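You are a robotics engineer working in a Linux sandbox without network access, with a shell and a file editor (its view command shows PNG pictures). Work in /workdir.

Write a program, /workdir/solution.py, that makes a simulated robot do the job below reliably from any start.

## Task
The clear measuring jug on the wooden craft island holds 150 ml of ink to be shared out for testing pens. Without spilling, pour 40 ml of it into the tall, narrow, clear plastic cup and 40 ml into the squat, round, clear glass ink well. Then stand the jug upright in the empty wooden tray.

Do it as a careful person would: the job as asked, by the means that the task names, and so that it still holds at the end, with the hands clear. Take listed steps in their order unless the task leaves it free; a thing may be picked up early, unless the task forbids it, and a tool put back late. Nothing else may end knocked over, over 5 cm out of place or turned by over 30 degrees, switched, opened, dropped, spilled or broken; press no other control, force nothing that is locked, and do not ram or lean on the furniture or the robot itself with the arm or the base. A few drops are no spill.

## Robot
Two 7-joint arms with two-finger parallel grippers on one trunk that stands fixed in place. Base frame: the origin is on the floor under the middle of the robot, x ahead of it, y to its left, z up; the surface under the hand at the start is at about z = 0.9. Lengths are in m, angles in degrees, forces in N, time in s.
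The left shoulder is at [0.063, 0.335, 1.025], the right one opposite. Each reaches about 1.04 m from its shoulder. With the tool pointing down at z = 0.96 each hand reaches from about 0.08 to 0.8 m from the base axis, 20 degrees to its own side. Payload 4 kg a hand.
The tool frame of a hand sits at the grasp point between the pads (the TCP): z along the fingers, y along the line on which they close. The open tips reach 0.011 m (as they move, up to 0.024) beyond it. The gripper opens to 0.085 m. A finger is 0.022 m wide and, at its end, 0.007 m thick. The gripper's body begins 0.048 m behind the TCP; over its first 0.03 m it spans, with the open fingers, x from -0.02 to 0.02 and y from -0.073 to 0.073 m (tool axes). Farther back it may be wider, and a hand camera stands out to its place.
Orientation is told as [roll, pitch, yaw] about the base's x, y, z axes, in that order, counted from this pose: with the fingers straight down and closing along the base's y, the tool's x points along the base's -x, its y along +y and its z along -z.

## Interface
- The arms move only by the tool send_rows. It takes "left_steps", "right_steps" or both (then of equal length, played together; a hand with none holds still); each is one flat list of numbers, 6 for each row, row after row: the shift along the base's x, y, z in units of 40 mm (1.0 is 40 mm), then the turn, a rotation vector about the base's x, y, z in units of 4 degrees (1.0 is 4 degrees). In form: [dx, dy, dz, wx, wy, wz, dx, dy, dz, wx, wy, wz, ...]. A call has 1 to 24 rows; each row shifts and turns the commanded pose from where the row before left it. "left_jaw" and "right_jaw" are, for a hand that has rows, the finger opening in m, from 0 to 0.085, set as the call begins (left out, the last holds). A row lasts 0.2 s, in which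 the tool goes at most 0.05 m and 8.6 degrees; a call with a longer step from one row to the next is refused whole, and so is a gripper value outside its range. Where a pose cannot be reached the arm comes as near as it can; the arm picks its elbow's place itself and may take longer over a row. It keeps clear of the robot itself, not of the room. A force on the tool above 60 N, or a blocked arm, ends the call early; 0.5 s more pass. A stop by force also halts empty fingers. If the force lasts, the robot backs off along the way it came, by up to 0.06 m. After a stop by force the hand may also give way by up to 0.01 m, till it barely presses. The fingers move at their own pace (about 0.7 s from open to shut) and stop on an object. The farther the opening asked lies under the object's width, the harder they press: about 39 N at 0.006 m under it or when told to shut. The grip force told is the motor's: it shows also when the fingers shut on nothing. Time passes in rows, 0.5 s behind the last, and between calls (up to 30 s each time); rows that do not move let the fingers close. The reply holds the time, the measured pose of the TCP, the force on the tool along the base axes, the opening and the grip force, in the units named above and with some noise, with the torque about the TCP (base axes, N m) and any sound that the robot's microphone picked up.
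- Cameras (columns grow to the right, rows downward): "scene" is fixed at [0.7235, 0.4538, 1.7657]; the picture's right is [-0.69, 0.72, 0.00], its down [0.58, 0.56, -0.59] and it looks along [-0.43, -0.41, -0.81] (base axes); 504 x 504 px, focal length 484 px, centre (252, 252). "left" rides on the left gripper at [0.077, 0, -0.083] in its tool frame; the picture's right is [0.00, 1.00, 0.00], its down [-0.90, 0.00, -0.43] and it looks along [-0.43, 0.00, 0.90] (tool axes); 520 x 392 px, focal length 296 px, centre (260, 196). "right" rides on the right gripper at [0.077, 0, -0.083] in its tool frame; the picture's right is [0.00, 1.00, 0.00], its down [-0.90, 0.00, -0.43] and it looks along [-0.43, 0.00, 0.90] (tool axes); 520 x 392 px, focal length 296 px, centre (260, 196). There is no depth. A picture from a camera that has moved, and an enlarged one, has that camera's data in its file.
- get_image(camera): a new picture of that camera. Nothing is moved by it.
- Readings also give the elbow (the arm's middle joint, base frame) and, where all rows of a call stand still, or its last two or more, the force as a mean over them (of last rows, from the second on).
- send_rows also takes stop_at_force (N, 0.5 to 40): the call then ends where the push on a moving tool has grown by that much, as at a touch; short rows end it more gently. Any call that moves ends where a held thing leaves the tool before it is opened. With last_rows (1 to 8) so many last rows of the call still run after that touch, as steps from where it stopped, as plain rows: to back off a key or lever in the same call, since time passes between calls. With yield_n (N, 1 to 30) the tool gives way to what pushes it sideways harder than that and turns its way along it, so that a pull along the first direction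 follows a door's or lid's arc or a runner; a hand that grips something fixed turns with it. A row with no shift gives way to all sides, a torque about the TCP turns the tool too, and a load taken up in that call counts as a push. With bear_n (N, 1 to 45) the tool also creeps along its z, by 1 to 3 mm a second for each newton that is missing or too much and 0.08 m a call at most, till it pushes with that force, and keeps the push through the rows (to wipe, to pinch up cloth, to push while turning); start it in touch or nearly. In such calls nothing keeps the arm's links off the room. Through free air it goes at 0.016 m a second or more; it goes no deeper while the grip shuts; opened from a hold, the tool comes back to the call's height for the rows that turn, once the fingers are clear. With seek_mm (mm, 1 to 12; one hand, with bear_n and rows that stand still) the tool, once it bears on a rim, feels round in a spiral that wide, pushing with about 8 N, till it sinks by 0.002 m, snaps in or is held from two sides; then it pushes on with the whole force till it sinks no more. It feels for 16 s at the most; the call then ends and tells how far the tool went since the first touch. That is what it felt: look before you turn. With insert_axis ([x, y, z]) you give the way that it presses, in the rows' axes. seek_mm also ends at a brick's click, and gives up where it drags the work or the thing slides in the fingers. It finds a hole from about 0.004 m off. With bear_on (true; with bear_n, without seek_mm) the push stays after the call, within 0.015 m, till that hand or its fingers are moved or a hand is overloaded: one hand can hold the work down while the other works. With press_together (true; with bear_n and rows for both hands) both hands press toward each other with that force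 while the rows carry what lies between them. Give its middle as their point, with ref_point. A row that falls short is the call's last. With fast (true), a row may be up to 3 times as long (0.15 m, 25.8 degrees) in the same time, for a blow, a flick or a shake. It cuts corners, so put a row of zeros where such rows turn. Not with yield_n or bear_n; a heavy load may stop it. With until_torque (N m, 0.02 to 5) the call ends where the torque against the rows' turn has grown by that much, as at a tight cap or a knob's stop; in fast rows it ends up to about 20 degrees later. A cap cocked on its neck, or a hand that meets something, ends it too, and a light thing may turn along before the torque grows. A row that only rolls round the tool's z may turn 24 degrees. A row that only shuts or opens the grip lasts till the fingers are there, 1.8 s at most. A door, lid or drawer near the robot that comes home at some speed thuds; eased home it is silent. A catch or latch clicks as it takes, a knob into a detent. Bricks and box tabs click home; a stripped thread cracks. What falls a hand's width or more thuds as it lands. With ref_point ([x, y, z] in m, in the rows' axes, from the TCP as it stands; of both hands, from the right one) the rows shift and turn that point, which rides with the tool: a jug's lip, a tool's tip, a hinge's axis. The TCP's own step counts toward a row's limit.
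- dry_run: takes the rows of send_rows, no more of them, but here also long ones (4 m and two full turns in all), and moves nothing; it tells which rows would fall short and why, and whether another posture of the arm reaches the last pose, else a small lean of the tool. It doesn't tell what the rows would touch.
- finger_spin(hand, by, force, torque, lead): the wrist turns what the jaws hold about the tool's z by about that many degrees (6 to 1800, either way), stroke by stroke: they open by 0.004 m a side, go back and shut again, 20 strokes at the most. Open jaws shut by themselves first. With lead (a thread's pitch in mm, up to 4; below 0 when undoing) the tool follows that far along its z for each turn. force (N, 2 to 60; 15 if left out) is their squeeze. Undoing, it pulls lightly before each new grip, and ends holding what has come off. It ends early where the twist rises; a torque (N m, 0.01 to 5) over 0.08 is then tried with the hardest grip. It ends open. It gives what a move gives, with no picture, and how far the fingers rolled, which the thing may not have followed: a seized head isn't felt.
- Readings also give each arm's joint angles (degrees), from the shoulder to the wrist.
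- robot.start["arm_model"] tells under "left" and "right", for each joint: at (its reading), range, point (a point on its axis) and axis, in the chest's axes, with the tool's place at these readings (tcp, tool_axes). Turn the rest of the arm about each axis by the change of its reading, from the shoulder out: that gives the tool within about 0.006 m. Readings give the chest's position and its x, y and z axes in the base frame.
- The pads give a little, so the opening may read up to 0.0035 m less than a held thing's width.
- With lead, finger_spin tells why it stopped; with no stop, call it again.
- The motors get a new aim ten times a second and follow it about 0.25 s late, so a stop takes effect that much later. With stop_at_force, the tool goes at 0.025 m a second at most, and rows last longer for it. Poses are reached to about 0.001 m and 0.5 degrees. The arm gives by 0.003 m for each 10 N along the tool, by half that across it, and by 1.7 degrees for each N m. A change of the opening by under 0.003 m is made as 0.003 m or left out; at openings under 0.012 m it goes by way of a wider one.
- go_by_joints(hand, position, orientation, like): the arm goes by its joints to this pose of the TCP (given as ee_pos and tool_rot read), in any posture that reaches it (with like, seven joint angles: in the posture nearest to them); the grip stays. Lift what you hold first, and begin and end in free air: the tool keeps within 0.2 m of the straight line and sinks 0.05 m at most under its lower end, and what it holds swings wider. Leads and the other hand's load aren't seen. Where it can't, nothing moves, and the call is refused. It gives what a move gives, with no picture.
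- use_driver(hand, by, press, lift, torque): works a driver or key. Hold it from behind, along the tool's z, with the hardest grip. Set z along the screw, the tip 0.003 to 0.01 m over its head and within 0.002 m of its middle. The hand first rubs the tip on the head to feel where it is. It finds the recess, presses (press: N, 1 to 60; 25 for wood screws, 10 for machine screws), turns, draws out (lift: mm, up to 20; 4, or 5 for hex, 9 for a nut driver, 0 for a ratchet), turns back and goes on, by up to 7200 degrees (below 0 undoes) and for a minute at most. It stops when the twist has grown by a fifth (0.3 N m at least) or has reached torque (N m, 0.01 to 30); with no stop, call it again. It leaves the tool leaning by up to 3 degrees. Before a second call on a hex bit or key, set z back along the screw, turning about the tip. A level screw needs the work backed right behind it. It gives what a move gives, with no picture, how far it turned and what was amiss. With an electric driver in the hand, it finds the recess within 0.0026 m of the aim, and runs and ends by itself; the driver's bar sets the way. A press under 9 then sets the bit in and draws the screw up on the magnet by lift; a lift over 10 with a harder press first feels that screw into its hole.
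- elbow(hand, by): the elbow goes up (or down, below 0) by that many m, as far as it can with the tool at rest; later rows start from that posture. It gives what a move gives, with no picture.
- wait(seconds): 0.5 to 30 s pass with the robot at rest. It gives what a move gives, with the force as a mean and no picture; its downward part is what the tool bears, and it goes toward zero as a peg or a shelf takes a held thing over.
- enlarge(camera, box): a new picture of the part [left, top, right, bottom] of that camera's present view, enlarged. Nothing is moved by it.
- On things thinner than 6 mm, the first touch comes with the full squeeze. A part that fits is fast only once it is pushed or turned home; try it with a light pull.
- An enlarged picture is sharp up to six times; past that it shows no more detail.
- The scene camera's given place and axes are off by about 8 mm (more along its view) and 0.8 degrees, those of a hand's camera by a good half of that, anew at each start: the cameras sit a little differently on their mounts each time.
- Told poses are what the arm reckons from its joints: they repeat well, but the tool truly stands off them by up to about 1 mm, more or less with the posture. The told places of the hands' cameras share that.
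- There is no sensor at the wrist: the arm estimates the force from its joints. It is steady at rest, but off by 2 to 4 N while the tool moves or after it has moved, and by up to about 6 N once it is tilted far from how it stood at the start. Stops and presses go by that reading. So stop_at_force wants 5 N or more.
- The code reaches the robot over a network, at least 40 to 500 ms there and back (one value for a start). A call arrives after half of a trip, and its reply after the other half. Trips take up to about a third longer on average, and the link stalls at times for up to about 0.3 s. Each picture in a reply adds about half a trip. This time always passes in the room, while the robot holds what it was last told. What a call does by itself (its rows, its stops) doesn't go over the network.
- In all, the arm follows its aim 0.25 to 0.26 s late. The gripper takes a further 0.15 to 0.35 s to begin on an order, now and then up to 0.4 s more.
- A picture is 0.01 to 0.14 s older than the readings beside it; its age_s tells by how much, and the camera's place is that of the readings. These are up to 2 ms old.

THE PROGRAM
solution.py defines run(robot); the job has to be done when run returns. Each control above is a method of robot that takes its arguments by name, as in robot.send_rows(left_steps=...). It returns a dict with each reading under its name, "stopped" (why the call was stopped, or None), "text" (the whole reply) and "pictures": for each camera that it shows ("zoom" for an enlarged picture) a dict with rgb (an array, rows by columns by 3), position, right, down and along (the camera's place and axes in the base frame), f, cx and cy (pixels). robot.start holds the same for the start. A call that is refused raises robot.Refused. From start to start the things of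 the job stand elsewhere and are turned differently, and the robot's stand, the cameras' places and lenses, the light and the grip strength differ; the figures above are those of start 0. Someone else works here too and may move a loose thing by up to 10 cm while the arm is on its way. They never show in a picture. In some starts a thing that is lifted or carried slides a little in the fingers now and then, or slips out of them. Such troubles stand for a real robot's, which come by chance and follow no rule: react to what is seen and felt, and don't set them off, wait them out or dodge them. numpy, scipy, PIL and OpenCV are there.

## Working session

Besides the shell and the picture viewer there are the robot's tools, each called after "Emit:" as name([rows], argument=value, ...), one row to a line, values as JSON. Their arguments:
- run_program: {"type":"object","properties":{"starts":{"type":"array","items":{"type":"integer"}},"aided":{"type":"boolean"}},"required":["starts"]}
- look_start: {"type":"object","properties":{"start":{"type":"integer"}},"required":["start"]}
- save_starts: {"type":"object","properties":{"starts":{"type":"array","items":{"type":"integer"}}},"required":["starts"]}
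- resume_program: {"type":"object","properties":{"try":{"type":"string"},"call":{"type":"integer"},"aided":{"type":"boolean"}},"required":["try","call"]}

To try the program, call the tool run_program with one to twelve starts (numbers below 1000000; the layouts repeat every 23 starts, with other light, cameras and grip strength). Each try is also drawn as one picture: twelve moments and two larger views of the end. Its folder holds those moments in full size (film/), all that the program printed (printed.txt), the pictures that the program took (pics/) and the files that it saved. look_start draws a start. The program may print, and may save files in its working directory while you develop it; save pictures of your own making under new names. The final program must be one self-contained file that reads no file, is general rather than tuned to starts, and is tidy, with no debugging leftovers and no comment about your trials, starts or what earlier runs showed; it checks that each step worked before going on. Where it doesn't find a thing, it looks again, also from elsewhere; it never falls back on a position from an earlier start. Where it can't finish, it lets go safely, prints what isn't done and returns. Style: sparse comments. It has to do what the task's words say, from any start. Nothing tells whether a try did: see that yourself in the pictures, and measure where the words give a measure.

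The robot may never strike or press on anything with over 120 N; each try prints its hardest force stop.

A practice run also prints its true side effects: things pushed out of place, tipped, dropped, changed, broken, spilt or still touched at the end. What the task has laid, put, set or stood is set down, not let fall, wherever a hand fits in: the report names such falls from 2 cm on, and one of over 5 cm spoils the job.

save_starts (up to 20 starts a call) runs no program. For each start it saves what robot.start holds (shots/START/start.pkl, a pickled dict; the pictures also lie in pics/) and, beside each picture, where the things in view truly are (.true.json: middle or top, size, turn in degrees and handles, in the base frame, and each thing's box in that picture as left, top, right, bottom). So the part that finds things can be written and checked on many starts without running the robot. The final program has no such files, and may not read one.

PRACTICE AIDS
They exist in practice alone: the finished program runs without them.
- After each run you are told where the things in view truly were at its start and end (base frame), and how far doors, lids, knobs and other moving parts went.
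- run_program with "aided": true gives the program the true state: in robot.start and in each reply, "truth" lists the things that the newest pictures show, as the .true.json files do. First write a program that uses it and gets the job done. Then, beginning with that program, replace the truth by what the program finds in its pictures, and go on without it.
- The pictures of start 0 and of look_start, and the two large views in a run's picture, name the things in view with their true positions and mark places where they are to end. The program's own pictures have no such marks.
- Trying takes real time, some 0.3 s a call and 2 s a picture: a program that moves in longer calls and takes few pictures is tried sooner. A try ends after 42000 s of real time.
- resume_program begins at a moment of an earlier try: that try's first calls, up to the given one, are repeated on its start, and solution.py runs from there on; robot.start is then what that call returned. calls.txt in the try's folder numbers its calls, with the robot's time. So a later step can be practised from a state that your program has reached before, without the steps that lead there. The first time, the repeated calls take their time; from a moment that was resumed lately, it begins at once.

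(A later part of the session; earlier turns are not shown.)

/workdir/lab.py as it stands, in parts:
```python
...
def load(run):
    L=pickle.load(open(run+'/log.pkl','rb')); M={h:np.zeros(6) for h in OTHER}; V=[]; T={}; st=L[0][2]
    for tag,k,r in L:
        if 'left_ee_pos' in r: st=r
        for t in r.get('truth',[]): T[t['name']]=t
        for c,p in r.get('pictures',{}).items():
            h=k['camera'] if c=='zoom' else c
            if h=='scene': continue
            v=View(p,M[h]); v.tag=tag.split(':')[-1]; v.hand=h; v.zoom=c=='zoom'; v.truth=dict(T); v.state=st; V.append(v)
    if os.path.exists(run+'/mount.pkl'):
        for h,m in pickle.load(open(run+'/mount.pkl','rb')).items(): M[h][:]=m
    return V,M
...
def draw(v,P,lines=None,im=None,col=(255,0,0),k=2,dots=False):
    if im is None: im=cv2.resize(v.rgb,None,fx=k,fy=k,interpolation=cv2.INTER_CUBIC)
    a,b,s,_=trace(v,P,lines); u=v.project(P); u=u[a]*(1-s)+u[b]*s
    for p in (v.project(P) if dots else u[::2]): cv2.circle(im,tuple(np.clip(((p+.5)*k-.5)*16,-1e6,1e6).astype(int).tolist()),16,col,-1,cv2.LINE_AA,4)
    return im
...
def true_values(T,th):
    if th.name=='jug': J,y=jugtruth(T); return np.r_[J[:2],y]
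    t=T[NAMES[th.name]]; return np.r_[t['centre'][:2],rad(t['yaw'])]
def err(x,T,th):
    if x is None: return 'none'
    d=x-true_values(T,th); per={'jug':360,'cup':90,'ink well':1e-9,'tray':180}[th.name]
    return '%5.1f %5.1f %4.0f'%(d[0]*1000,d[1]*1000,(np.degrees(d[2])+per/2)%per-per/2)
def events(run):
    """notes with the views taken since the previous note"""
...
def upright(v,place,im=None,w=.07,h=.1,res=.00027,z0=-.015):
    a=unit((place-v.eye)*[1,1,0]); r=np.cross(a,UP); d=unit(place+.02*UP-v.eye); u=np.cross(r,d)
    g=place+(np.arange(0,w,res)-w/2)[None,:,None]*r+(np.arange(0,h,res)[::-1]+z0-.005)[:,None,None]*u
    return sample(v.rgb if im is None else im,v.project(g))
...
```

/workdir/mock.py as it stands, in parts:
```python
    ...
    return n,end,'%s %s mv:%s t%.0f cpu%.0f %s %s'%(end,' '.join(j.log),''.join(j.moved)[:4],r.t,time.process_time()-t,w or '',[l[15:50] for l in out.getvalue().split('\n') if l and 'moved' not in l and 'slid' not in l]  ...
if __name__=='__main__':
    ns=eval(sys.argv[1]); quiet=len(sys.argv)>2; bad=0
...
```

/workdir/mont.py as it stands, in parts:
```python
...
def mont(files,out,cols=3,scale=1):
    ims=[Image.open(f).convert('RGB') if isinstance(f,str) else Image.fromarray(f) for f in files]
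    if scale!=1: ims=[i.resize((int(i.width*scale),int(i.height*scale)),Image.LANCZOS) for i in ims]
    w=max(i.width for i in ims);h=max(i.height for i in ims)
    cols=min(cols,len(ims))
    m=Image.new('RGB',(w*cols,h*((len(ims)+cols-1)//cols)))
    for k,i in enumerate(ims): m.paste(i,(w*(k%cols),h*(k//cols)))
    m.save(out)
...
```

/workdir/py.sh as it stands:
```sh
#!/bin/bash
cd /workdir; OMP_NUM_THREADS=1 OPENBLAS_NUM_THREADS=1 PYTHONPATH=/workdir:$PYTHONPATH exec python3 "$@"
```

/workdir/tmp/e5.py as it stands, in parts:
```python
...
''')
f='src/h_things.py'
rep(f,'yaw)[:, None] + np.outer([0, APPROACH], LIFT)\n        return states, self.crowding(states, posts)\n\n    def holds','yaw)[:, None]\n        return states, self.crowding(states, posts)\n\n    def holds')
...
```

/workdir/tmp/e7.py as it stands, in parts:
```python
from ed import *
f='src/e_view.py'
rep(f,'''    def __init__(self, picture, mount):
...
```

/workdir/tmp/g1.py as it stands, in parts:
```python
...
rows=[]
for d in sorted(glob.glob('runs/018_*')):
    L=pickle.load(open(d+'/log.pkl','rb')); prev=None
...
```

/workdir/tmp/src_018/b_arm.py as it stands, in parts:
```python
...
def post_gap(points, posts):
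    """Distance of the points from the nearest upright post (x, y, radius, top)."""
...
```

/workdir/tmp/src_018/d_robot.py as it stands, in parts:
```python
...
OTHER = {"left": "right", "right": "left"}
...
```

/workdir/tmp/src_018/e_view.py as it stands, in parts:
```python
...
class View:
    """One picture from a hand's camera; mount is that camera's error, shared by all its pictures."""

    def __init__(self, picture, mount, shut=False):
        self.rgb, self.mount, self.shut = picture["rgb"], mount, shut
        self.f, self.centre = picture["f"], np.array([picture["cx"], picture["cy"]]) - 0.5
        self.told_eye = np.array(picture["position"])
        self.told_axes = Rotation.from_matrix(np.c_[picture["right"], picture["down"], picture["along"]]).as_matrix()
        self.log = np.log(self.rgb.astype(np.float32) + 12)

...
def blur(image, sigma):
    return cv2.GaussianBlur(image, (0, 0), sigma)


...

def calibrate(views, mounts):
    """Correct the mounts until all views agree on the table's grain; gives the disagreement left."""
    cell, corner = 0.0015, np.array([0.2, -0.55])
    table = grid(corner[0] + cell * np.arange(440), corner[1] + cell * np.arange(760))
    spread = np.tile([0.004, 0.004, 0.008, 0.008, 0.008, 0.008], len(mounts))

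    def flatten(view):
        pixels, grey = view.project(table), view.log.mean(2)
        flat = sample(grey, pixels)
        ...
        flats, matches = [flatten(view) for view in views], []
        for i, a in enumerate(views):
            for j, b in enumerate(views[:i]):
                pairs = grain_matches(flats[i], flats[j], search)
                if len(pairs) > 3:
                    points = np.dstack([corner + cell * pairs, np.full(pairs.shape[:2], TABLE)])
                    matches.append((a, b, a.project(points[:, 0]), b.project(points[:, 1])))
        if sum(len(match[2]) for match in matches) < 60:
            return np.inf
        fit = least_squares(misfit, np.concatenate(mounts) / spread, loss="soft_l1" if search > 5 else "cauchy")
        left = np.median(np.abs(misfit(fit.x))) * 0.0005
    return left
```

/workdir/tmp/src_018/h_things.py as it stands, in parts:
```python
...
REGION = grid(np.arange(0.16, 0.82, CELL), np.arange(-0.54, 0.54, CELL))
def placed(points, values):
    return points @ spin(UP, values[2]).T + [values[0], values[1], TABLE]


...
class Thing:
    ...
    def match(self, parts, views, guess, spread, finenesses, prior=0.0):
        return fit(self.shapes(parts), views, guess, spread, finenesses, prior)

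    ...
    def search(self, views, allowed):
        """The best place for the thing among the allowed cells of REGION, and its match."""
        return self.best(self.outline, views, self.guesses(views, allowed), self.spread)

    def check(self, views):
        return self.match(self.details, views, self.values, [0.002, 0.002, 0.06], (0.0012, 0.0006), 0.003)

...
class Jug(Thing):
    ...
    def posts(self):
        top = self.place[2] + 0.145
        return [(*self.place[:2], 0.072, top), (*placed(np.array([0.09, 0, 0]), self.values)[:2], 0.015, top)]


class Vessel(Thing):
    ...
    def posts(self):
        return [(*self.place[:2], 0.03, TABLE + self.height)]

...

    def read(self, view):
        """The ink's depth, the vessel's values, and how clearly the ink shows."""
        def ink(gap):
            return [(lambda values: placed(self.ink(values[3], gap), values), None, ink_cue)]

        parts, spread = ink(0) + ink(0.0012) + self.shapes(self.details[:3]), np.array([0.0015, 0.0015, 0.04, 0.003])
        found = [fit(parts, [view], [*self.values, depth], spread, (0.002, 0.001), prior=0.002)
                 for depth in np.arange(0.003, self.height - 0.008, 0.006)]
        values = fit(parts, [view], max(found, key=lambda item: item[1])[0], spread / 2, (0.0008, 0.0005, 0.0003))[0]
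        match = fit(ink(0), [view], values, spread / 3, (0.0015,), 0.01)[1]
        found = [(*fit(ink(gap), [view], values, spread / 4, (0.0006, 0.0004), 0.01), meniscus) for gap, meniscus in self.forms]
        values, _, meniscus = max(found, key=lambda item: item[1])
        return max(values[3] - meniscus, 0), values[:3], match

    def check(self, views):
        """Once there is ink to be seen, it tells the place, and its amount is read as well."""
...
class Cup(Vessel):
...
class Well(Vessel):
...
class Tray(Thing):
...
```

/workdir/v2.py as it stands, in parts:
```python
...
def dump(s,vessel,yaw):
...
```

```bash
cd /workdir; cut -c1-110 runs/018_start289/notes.txt; grep -h "search" runs/01[5-8]_*/notes.txt | awk '{print $3, substr($5,2)}' | sort | awk '{a[$1]=a[$1]" "$2} END{for(k in a) print k, a[k]}' | cut -c1-420
```

```text
39 search jug -3,-1,-15 m0.36
54 search jug -4,3,-2 m0.13
54 search tray -1,3,1 m0.56
54 search well -1,2,-0 m0.40
54 search cup -0,-0,-2 m0.29
54 leg cup left r3 c2.1
79 confirm jug 1,-4,-2 m0.27
105 search jug -1,2,-3 m0.40
116 search jug -4,3,-2 m0.13
116 leg cup left r3 c2.2
140 confirm jug -1,-4,-2 m0.28
147 lifted 0.0097
147 leg cup left r3 c1.1
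159 confirm cup 1,2,3 m0.13
170 search cup -0,10,16 m0.15
190 search cup -0,-0,8 m0.18
212 search cup 1,-1,-10 m0.17
228 search cup -1,1,-2 m0.24
228 leg cup left r3 c1.1
241 confirm cup 1,1,3 m0.13
242 hold y-3 z1 r0 t1.1 m0.15 tilt 49.9/50 e[-1 -1  2][ 0 -2  1] w9.7
246 confirm cup 1,2,3 m0.15
246 hold y-3 z1 r1 t0.4 m0.15 tilt 50.1/50 e[-1  1  2][-1 -2  1] w9.7
253 confirm cup 1,4,2 m0.27
253 dose 72.20 V150 +20.0 now 20.0 b81
253 hold y-4 z1 r1 t-0.3 m0.17 tilt 50.1/50 e[-1  1  2][-1 -3  1] w9.7
263 confirm cup 0,3,2 m0.32
263 dose 72.40 V130 +17.5 now 37.5 b79
263 hold y-2 z1 r1 t0.4 m0.17 tilt 50.1/50 e[0 0 2][-1 -3  1] w9.7
272 confirm cup 1,4,2 m0.34
272 dose 71.55 V113 +-2.9 now 34.6 b74
272 hold y-4 z-0 r2 t0.6 m0.16 tilt 50.2/50 e[0 1 2][-1 -1  2] w9.7
282 confirm cup 1,2,3 m0.32
282 dose 72.35 V115 +5.4 now 40.0 b78
287 leg well left r2 c0.8
300 confirm well -1,5,0 m0.13
309 search well -1,1,0 m0.34
309 leg well left r2 c0.6
323 confirm well -1,5,-0 m0.13
325 hold y-3 z-0 r2 t1.8 m0.16 tilt 49.9/50 e[-1  1  2][-1  0  3] w9.7
329 confirm well -1,5,-0 m0.14
329 hold y-2 z0 r2 t2.2 m0.17 tilt 49.9/50 e[0 1 2][0 1 2] w9.7
336 confirm well -1,5,0 m0.45
336 dose 75.35 V110 +17.8 now 17.8 b78
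336 hold y-3 z0 r2 t2.2 m0.18 tilt 50.0/50 e[-1  1  3][0 1 3] w9.7
346 confirm well -1,5,0 m0.44
346 dose 76.10 V92 +11.0 now 28.8 b80
346 hold y-2 z0 r2 t2.3 m0.17 tilt 50.3/50 e[0 1 3][0 1 4] w9.7
355 confirm well -1,5,0 m0.44
355 dose 76.95 V81 +10.7 now 39.5 b83
360 leg tray left r1 c0.0
372 confirm tray 1,-2,0 m0.38
372 hold y-13 z-0 r-0 t-2.4 m0.13 tilt 0.0/3 e[-1  3  3][-1 -4  2] w9.7
380 touch stopped in row 8 (left hand): the force on the too 0.0058
386 search jug 7,-1,3 m0.34
well  0.34 0.38 0.38 0.39 0.39 0.40 0.40 0.40 0.40 0.40 0.40 0.40 0.41 0.41 0.41 0.41 0.41 0.41 0.41 0.41 0.41 0.41 0.41 0.41 0.41 0.41 0.42 0.42 0.42 0.42 0.42 0.42 0.42 0.42 0.42 0.42 0.42 0.42 0.42 0.43 0.43 0.43 0.43 0.43 0.43
jug  0.00 0.00 0.00 0.00 0.00 0.04 0.05 0.05 0.06 0.08 0.08 0.08 0.08 0.11 0.12 0.12 0.13 0.13 0.13 0.13 0.13 0.13 0.13 0.13 0.14 0.14 0.14 0.14 0.14 0.14 0.15 0.15 0.15 0.15 0.15 0.16 0.16 0.16 0.16 0.16 0.16 0.16 0.17 0.17 0.17 0.18 0.18 0.18 0.18 0.18 0.18 0.18 0.19 0.19 0.19 0.19 0.19 0.19 0.19 0.19 0.19 0.19 0.19 0.19 0.19 0.19 0.20 0.20 0.20 0.20 0.20 0.20 0.20 0.21 0.21 0.22 0.22 0.22 0.23 0.23 0.24 0.25 0.28 
cup  0.15 0.17 0.18 0.24 0.29 0.29 0.29 0.29 0.29 0.30 0.30 0.30 0.30 0.30 0.31 0.31 0.31 0.31 0.31 0.32 0.32 0.32 0.34 0.34 0.34 0.34 0.34 0.34 0.34 0.34 0.34 0.35 0.36 0.36 0.36 0.36 0.37 0.37 0.37 0.38 0.38 0.38 0.38 0.38 0.38 0.38 0.38 0.38 0.39
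tray  0.53 0.53 0.53 0.53 0.54 0.54 0.54 0.54 0.55 0.55 0.55 0.55 0.55 0.55 0.55 0.55 0.56 0.56 0.56 0.56 0.56 0.56 0.57 0.57 0.57 0.57 0.57 0.57 0.57 0.58 0.58 0.58 0.58 0.58 0.59 0.59 0.59 0.59 0.59 0.59 0.61 0.61 0.61 0.61
```

```bash
cd /workdir; cat > tmp/c1.py <<'E'
from lab import *
import inspect
src=open('src/e_view.py').read(); src=src[src.index('def calibrate'):].replace("    return left\n","    return left,fit,matches\n").replace('def calibrate','def calibrate2').replace('return np.inf','return np.inf,None,None')
exec(src)
def survey_views(run,n=None):
    L=pickle.load(open(run+'/log.pkl','rb')); M={h:np.zeros(6) for h in OTHER}; V=[]; T={}
    for tag,k,r in L:
        if tag.startswith('note'): break
        for t in r.get('truth',[]): T[t['name']]=t
        for c,p in r.get('pictures',{}).items():
            if c!='scene': v=View(p,M[c]); v.hand=c; V.append(v)
    return V,M,T
if __name__=='__main__':
  for run in sorted(glob.glob('runs/018_*')):
    V,M,T=survey_views(run)
    left,f,m=calibrate2(V,list(M.values()))
    C=np.linalg.inv(f.jac.T@f.jac); sd=np.sqrt(np.diag(C))*np.tile([4,4,8,8,8,8],2)
    sharp=[np.std(v.log.mean(2)[60:200]-blur(v.log.mean(2),1.5)[60:200]) for v in V[2:4]]
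    print(run[-3:],len(V),'left %.2f'%(left*1e3),'n',sum(len(x[2]) for x in m),'LL/LR/RR',[sum(len(x[2]) for x in m if {x[0].hand,x[1].hand}==s) for s in({'left'},{'left','right'},{'right'})],(np.r_[M['left'],M['right']]*1e3).round(1),'sd',sd.round(1)[[0,1,2,6,7,8]])
E
./py.sh tmp/c1.py
```

```text
261 8 left 0.37 n 1833 LL/LR/RR [447, 962, 424] [-4.7  3.   0.   2.1  1.5  2.   1.3 -0.7  5.4  1.7 -3.8  3.9] sd [0.1 0.1 0.1 0.1 0.1 0.1]
289 8 left 0.39 n 2704 LL/LR/RR [582, 1486, 636] [-0.5 -0.   1.4  5.2  6.1 -2.6  1.4  1.9 -1.9  5.7 -5.8  1.4] sd [0.1 0.1 0.1 0.1 0.1 0.1]
290 8 left 0.22 n 2561 LL/LR/RR [715, 1413, 433] [ 0.3  1.3 -5.3  1.4  2.  -9.9 -1.9 -1.8  2.2 -5.2  5.1 -8.8] sd [0.1 0.1 0.1 0.1 0.1 0.1]
293 8 left 0.30 n 2122 LL/LR/RR [520, 1116, 486] [ 3.7  1.  -1.3  8.2 -9.9  9.4  2.4 -1.9  4.  -3.5 -5.   7.7] sd [0.1 0.1 0.1 0.1 0.1 0.1]
294 8 left 0.35 n 1225 LL/LR/RR [375, 608, 242] [  1.3  -5.5  11.6   3.  -12.    3.    4.9  -1.6  -8.8  -2.5  -2.9   3.5] sd [0.1 0.1 0.1 0.2 0.1 0.1]
295 8 left 0.46 n 1881 LL/LR/RR [564, 998, 319] [  4.2   2.6   5.6  -9.2 -17.4  12.8  -0.8   1.1   4.9   3.  -10.5  12.4] sd [0.1 0.1 0.1 0.1 0.1 0.1]
296 8 left 0.21 n 1974 LL/LR/RR [539, 1056, 379] [ 0.7 -1.3  3.7  7.3  9.  -2.3 -0.5 -2.  -1.7  0.1 -4.8 -0.6] sd [0.1 0.1 0.1 0.1 0.1 0.1]
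297 8 left 0.20 n 2142 LL/LR/RR [522, 1130, 490] [ 3.4 -0.9 -2.7  4.3 -0.6 -2.1  0.2 -1.9  9.5 -1.8  7.2  3.9] sd [0.1 0.1 0.1 0.1 0.1 0.1]
298 8 left 0.35 n 2056 LL/LR/RR [519, 1114, 423] [ 2.1 -5.1  0.3  6.2 -7.3  7.1 -3.  -2.4  3.2  2.3 -8.4  7.8] sd [0.1 0.1 0.1 0.1 0.1 0.1]
300 8 left 0.17 n 2460 LL/LR/RR [705, 1360, 395] [-3.  -1.1  3.8  4.7 -1.1 -0.8 -1.4  0.2 -0.9 -1.4  7.5 -7.4] sd [0.1 0.1 0.1 0.1 0.1 0.1]
301 8 left 0.23 n 3269 LL/LR/RR [824, 1761, 684] [-3.1  0.2  1.2  2.7 -4.7 -1.1  5.6  3.1  8.1  2.4  0.1 -1.8] sd [0.1 0.1 0.1 0.1 0.1 0.1]
303 8 left 0.31 n 1786 LL/LR/RR [516, 907, 363] [  3.7   1.1  -2.9   8.7   5.8  -9.4   1.2   0.3   9.   -1.7  -1.6 -11.1] sd [0.1 0.1 0.1 0.1 0.1 0.1]
```

```bash
cd /workdir; cat tmp/t6.py; cat mont.py
```

```text
from lab import *
rows=[]
for n,name in eval(sys.argv[2]):
    E=events('runs/%s_start%d'%(sys.argv[1],n)); ims=[]
    for a,e in zip(E,E[1:]):
        if e.kind=='dose' and name in e.name:
            v=a.views[-1]; th=Cup() if name=='cup' else Well(); th.values=e.values[e.name]
            ds=np.arange(0,.06,.0001); d=np.interp(e.now,1e6*th.area*(th.bore+th.taper*ds/2)**2*ds,ds)
            im=draw(v,placed(th.ink(d),th.values),None,k=1,col=(0,255,0)); u=np.ascontiguousarray(upright(v,th.place,im,w=.08,h=.11,res=.0003)); cv2.putText(u,'%d %.1f'%(n,e.now),(5,20),0,.6,(255,255,255),2); ims.append(u)
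    rows+=ims
rows+=[rows[0]*0]*(-len(rows)%6)
cv2.imwrite('tmp/a.png',np.vstack([np.hstack(rows[k:k+6]) for k in range(0,len(rows),6)])[...,::-1])
import sys
from PIL import Image
def mont(files,out,cols=3,scale=1):
    ims=[Image.open(f).convert('RGB') if isinstance(f,str) else Image.fromarray(f) for f in files]
    if scale!=1: ims=[i.resize((int(i.width*scale),int(i.height*scale)),Image.LANCZOS) for i in ims]
    w=max(i.width for i in ims);h=max(i.height for i in ims)
    cols=min(cols,len(ims))
    m=Image.new('RGB',(w*cols,h*((len(ims)+cols-1)//cols)))
    for k,i in enumerate(ims): m.paste(i,(w*(k%cols),h*(k//cols)))
    m.save(out)
if __name__=='__main__':
    mont(sys.argv[4:],sys.argv[1],int(sys.argv[2]),float(sys.argv[3]))
```

```bash
cd /workdir; ./py.sh tmp/t6.py 018 "[(289,'cup'),(294,'cup'),(295,'cup'),(261,'cup')]"
```

```text
(no output)
```

View /workdir/tmp/a.png

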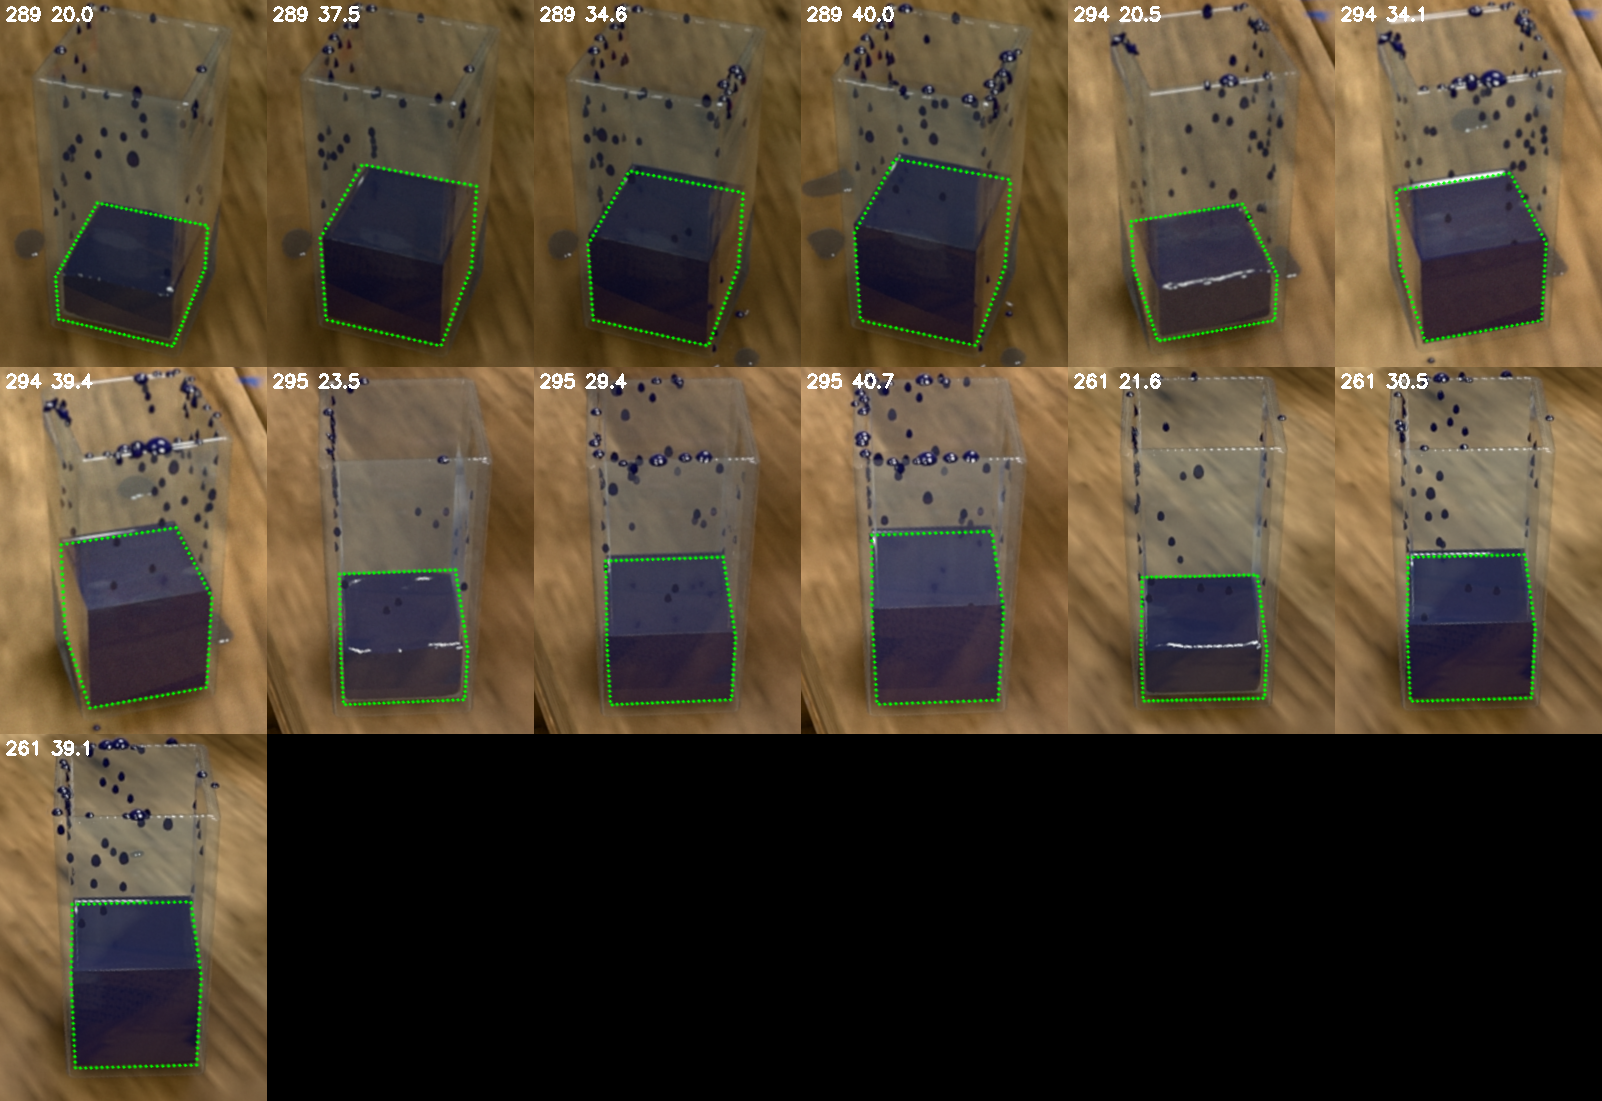

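```bash
cd /workdir; sed -n 20,80p lab.py; cat > tmp/f1.py <<'E'
from lab import *
import multiprocessing as mp
src=open('src/h_things.py').read(); a=src.index('    def read(self'); b=src.index('    def check(self, views):\n        """Once')
import textwrap
exec(textwrap.dedent(src[a:b]).replace('def read','def read2').replace("return max(values[3] - meniscus, 0), values[:3], match","return found, match"))
def job(run):
    out=[]
    try: E=events(run)
    except Exception as e: return out
    for a,e in zip(E,E[1:]):
        if e.kind=='dose' and e.name=='cup' and a.views:
            v=a.views[-1]; th=Cup(); th.values=e.values['cup']; f,m=read2(th,v)
            ims=np.ascontiguousarray(upright(v,th.place,v.rgb,w=.06,h=.08,res=.0005))
            out.append((run[5:8]+'_'+run[-3:],[(x[0][3]*1e3,x[1]) for x in f],m,e.now,ims))
    return out
if __name__=='__main__':
    with mp.Pool(2) as p: R=sum(p.map(job,sorted(glob.glob('runs/01[5-8]_*'))),[])
    pickle.dump(R,open('tmp/forms.pkl','wb')); R.sort(key=lambda r:r[1][0][0]); ims=[]
    for r in R:
        im=r[4].copy(); cv2.putText(im,'%.0f %+.0f'%(r[1][0][0],100*(r[1][0][1]-r[1][1][1])),(2,14),0,.45,(255,255,255),1); ims.append(im)
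    mont(ims,'tmp/a.png',14); print(len(R))
E
time ./py.sh tmp/f1.py
```

```text
RUNS=sorted(glob.glob('runs/011_*'))
def draw(v,P,lines=None,im=None,col=(255,0,0),k=2,dots=False):
    if im is None: im=cv2.resize(v.rgb,None,fx=k,fy=k,interpolation=cv2.INTER_CUBIC)
    a,b,s,_=trace(v,P,lines); u=v.project(P); u=u[a]*(1-s)+u[b]*s
    for p in (v.project(P) if dots else u[::2]): cv2.circle(im,tuple(np.clip(((p+.5)*k-.5)*16,-1e6,1e6).astype(int).tolist()),16,col,-1,cv2.LINE_AA,4)
    return im
def plane(v,origin,ax,ay,w,h,res=.00025):
    g=origin+np.arange(0,w,res)[None,:,None]*ax+np.arange(0,h,res)[:,None,None]*ay
    return sample(v.rgb,v.project(g))
NAMES={'jug':'measuring jug','cup':'pen cup','ink well':'ink well','tray':'finished work tray'}
def true_values(T,th):
    if th.name=='jug': J,y=jugtruth(T); return np.r_[J[:2],y]
    t=T[NAMES[th.name]]; return np.r_[t['centre'][:2],rad(t['yaw'])]
def err(x,T,th):
    if x is None: return 'none'
    d=x-true_values(T,th); per={'jug':360,'cup':90,'ink well':1e-9,'tray':180}[th.name]
    return '%5.1f %5.1f %4.0f'%(d[0]*1000,d[1]*1000,(np.degrees(d[2])+per/2)%per-per/2)
def events(run):
    """notes with the views taken since the previous note"""
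    L=pickle.load(open(run+'/log.pkl','rb')); M={h:np.zeros(6) for h in OTHER}; T={}; st=L[0][2]; out=[]; V=[]; ALL=[]
    for tag,k,r in L:
        if tag.startswith('note'):
            for h in M: M[h][:]=k['mounts'][h]
            e=type('E',(),{})(); e.__dict__.update(k); e.kind=tag[5:]; e.views=V; e.all=list(ALL); e.truth=dict(T); e.st=st; e.run=run; e.start=L[0][2]; V=[]
            if e.hand:
                e.tool=(np.array(st[e.hand+'_ee_pos']),Rotation.from_euler('xyz',st[e.hand+'_tool_rot'],degrees=True).as_matrix()@TOOL_ZERO); e.H=Hold(*e.hold)
            out.append(e); continue
        if 'left_ee_pos' in r: st=r
        for t in r.get('truth',[]): T[t['name']]=t
        for c,p in r.get('pictures',{}).items():
            h=k['camera'] if c=='zoom' else c
            if h=='scene': continue
            v=View(p,M[h],st[h+'_grip_width']<.04); v.hand=h; v.zoom=c=='zoom'; V.append(v); ALL.append(v)
    return out
def drawjug(v,tool,h,a,k=1):
    A=tool[1]@h.R.T; im=None
    for cc,l,_ in JUG_LINES+[(HANDLE_TOP,None,0),(HANDLE_BAR,None,0),(ink_in_jug(A[2],a),None,0)]: im=draw(v,tool[0]+(cc-h.p)@A.T,l,im,k=k,col=(0,255,0))
    return im
def nominal(e):
    k=int(e.H.R[0,1]*HOLDS.R[0,0,1]<0); n=int(e.run.split('start')[-1]); p=GRIP.copy()
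    if '012_' in e.run: p[2]=.118 if n%2 else .127
    return Hold(p,HOLDS.R[k])
def holderr(e,h):
    p,R=e.tool; A=R@h.R.T; j=e.truth['measuring jug']
    c=p+A@(np.array([.0135,0,.0725])-h.p)-j['centre']; g=p+A@(np.array([.0935,0,.08])-h.p)-j['handles'][0]
    return np.r_[c@A*1000,g@A*1000,np.degrees(np.arccos(A[2,2]))-j['tilt']]
def truehold(e):
    h0=nominal(e)
    def H(x): B=Rotation.from_rotvec(-x[3:]).as_matrix(); return Hold(h0.p-B@x[:3],B@h0.R)
    r=least_squares(lambda x:np.r_[holderr(e,H(x)),x[:3]*[200,500,30],x[3:]*3],np.zeros(6)); return H(r.x),np.r_[r.x[:3]*1000,np.degrees(r.x[3:])]
def cached(f):
    D=pickle.load(open(f,'rb'))
    for d in D:
        v=View.__new__(View); v.__dict__.update(d['view']); v.log=np.log(v.rgb.astype(np.float32)+12); d['view']=v
    return D
def upright(v,place,im=None,w=.07,h=.1,res=.00027,z0=-.015):
    a=unit((place-v.eye)*[1,1,0]); r=np.cross(a,UP); d=unit(place+.02*UP-v.eye); u=np.cross(r,d)
    g=place+(np.arange(0,w,res)-w/2)[None,:,None]*r+(np.arange(0,h,res)[::-1]+z0-.005)[:,None,None]*u
    return sample(v.rgb if im is None else im,v.project(g))
def trueslide(e,g):
    r=least_squares(lambda x:np.r_[holderr(e,slid(g,x))*[1,1,1,1,1,1,.7],x*[300,1500,20,20,3,1]],np.zeros(6)); return r.x
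126
real	1m3.271s
user	1m55.678s
sys	0m1.999s
```

View /workdir/tmp/a.png

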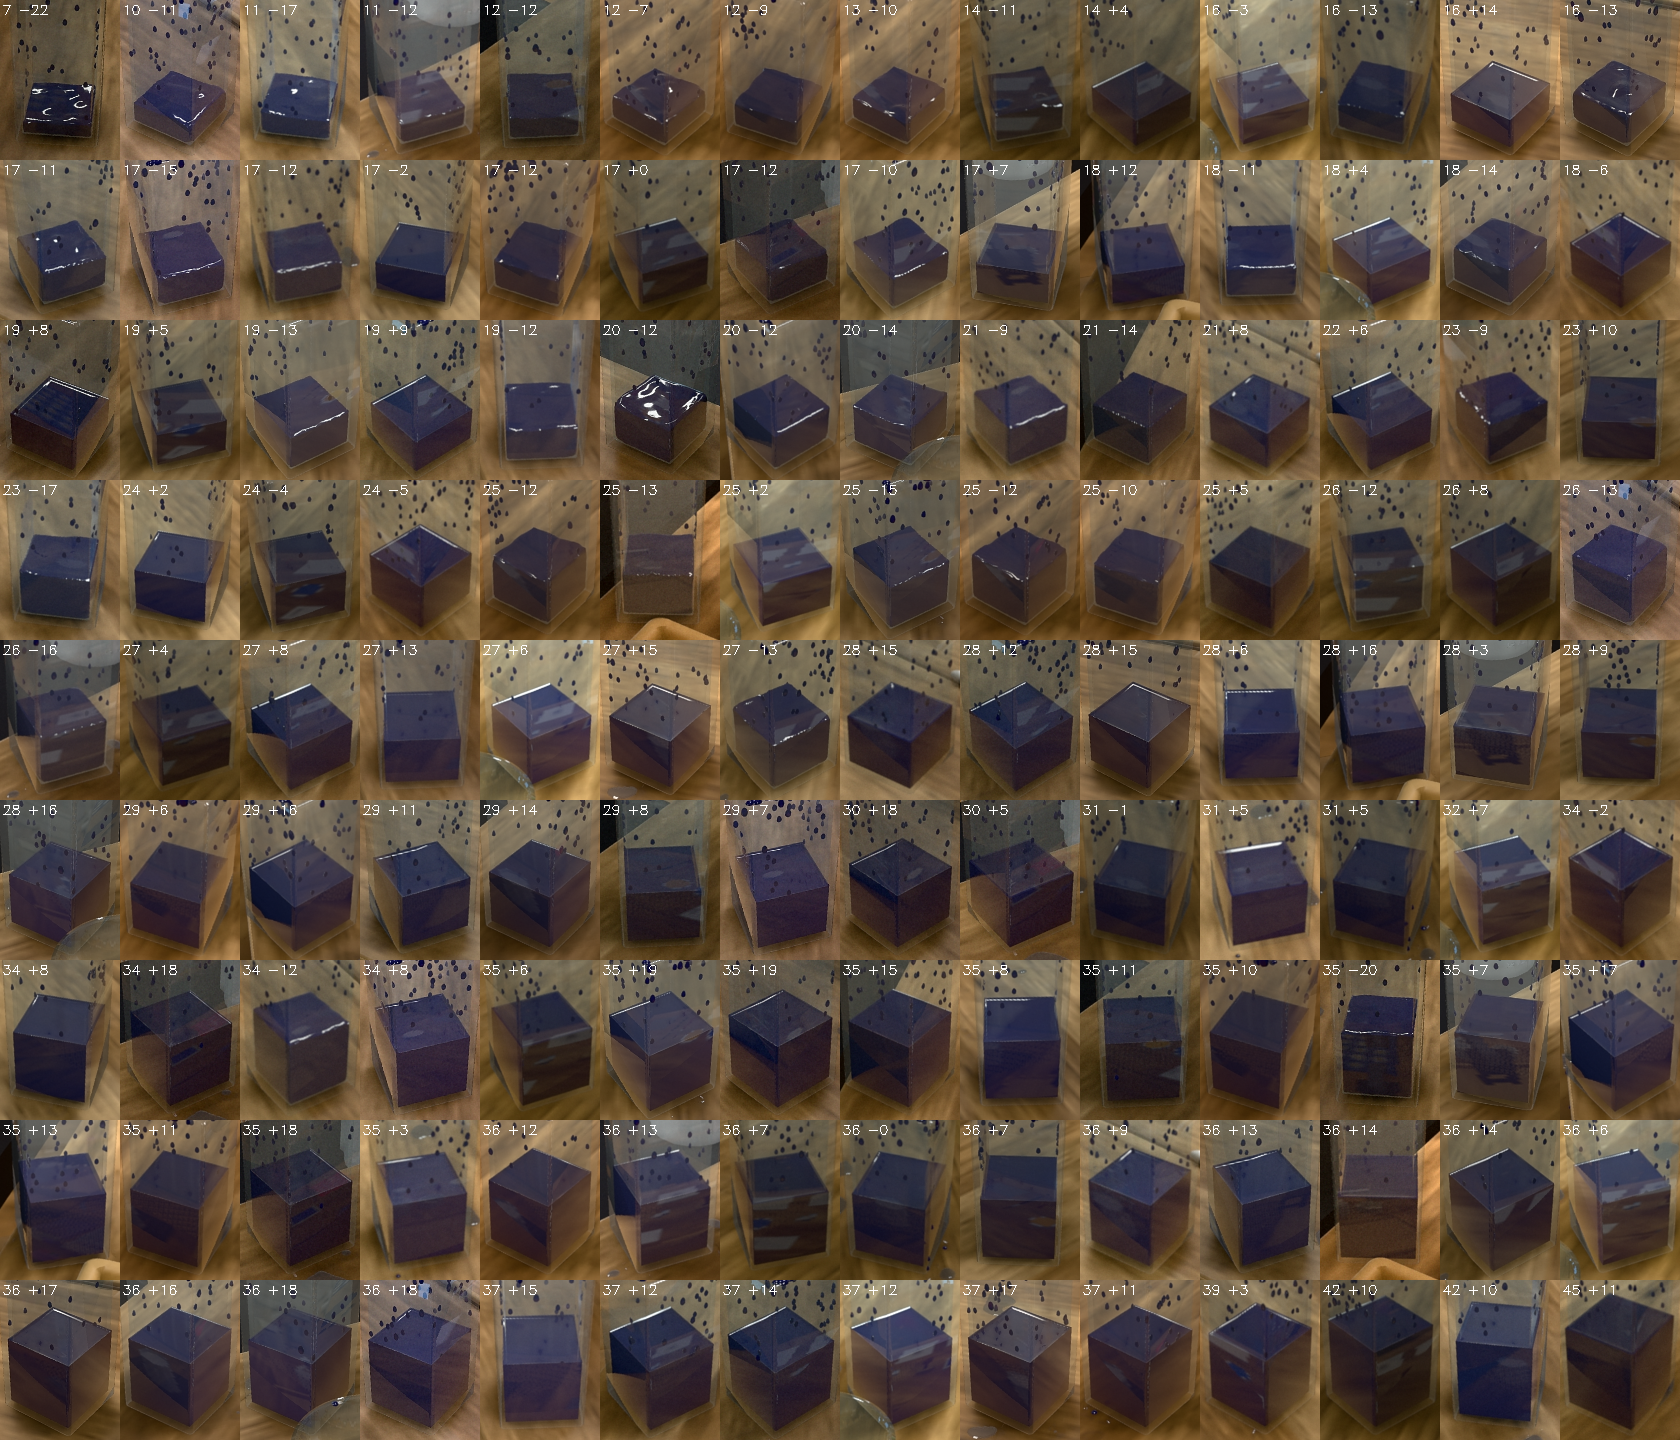

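```bash
cd /workdir; cat > tmp/f2.py <<'E'
from lab import *
import multiprocessing as mp
def job(run):
    out=[]
    E=events(run); e=E[0]; V=[v for v in e.views if not v.zoom]; T=[x for x in E if x.kind=='search' and x.name=='cup'][0].truth
    for hand in OTHER:
        W=[v for v in V[2:] if v.hand==hand]; row=[]
        for th in (Cup(),Well()):
            others=[]
            for o in (Jug(),Cup(),Well(),Tray()):
                o.values=true_values(T,o)
                if o.name!=th.name: others+=o.posts()
                else: me=o
            allowed=post_gap(REGION,others)>.005; d=np.linalg.norm(REGION-me.place,axis=2)
            v,m=th.search(W,allowed); v2,m2=th.search(W,allowed&(d>.05)&(d<.2)); v3,m3=th.search(W,allowed&(d>.05))
            row+=[m,1e3*np.linalg.norm(v[:2]-me.values[:2]),m2,m3]
        out.append((run[5:8]+run[-3:]+hand[0],row))
    return out
if __name__=='__main__':
    with mp.Pool(2) as p: R=sum(p.map(job,sorted(glob.glob('runs/01[38]_*'))),[])
    A=np.array([r[1] for r in R])
    for k,n in enumerate('cup err near far well err near far'.split()): print(n,np.percentile(A[:,k],[0,5,25,50,75,95,100]))
    for r in R:
        if r[1][1]>5 or r[1][5]>5: print(r[0],np.round(r[1],2))
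E
time ./py.sh tmp/f2.py
```

```text
cup [0.24  0.267 0.3   0.315 0.346 0.395 0.434]
err [  0.341   0.622   1.15    1.639   3.353   7.011 460.759]
near [0.054 0.07  0.109 0.135 0.166 0.208 0.256]
far [0.105 0.118 0.159 0.192 0.224 0.255 0.313]
well [0.322 0.341 0.374 0.396 0.403 0.414 0.44 ]
err [ 0.238  0.287  1.136  1.609  2.278  4.573 10.606]
near [0.046 0.058 0.075 0.1   0.146 0.213 0.244]
far [0.125 0.137 0.179 0.237 0.277 0.331 0.39 ]
013231r [0.35 7.42 0.19 0.27 0.41 1.04 0.09 0.29]
013232l [0.3  6.36 0.13 0.16 0.41 2.67 0.09 0.19]
013233r [  0.31 460.76   0.26   0.31   0.4    2.1    0.22   0.15]
018261r [ 0.26  6.07  0.07  0.15  0.32 10.61  0.05  0.2 ]
018300r [0.36 5.54 0.18 0.26 0.41 1.7  0.06 0.29]
018301l [0.3  7.05 0.15 0.2  0.4  1.83 0.07 0.19]
018303r [0.34 6.93 0.08 0.22 0.39 5.7  0.12 0.21]
real	0m39.529s
user	1m14.667s
sys	0m2.857s
```

```bash
cd /workdir; cat > tmp/f3.py <<'E'
from lab import *
E=events('runs/018_start289'); ims=[]; S=[e for e in E if e.kind=='search' and e.name=='cup'][1:]; ALL=[]
for e in S:
    th=Cup(); th.values=true_values(e.truth,th); ALL+=e.views
    for v in e.views:
        m=th.match(th.outline,[v],th.values,(.002,.002,.1),(.0015,.0008))
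        im=draw(v,placed(th.outside,th.values),None,k=1,col=(0,255,0)); im=im.copy(); cv2.putText(im,'%.2f %s'%(m[1],err(m[0],e.truth,th)),(5,20),0,.6,(255,255,255),2); ims.append(im)
    allowed=np.linalg.norm(REGION-th.place,axis=2)<.17
    for W in (e.views,ALL):
        v,m=th.search(W,allowed); print(len(W),err(v,e.truth,th),'%.2f'%m,'| wrong %.2f'%th.search(W,allowed&(np.linalg.norm(REGION-th.place,axis=2)>.05))[1])
mont(ims,'tmp/a.png',3)
E
./py.sh tmp/f3.py
```

```text
3  -0.4   9.7   16 0.15 | wrong 0.07
3  -0.4   9.7   16 0.15 | wrong 0.07
3  -0.1  -0.3    8 0.18 | wrong 0.08
6   0.5  -0.6    8 0.16 | wrong 0.09
3   1.0  -0.8  -10 0.17 | wrong 0.08
9  -0.6   0.3   -2 0.16 | wrong 0.08
3  -0.6   0.9   -2 0.24 | wrong 0.10
12  -0.7   0.4   -2 0.18 | wrong 0.08
```

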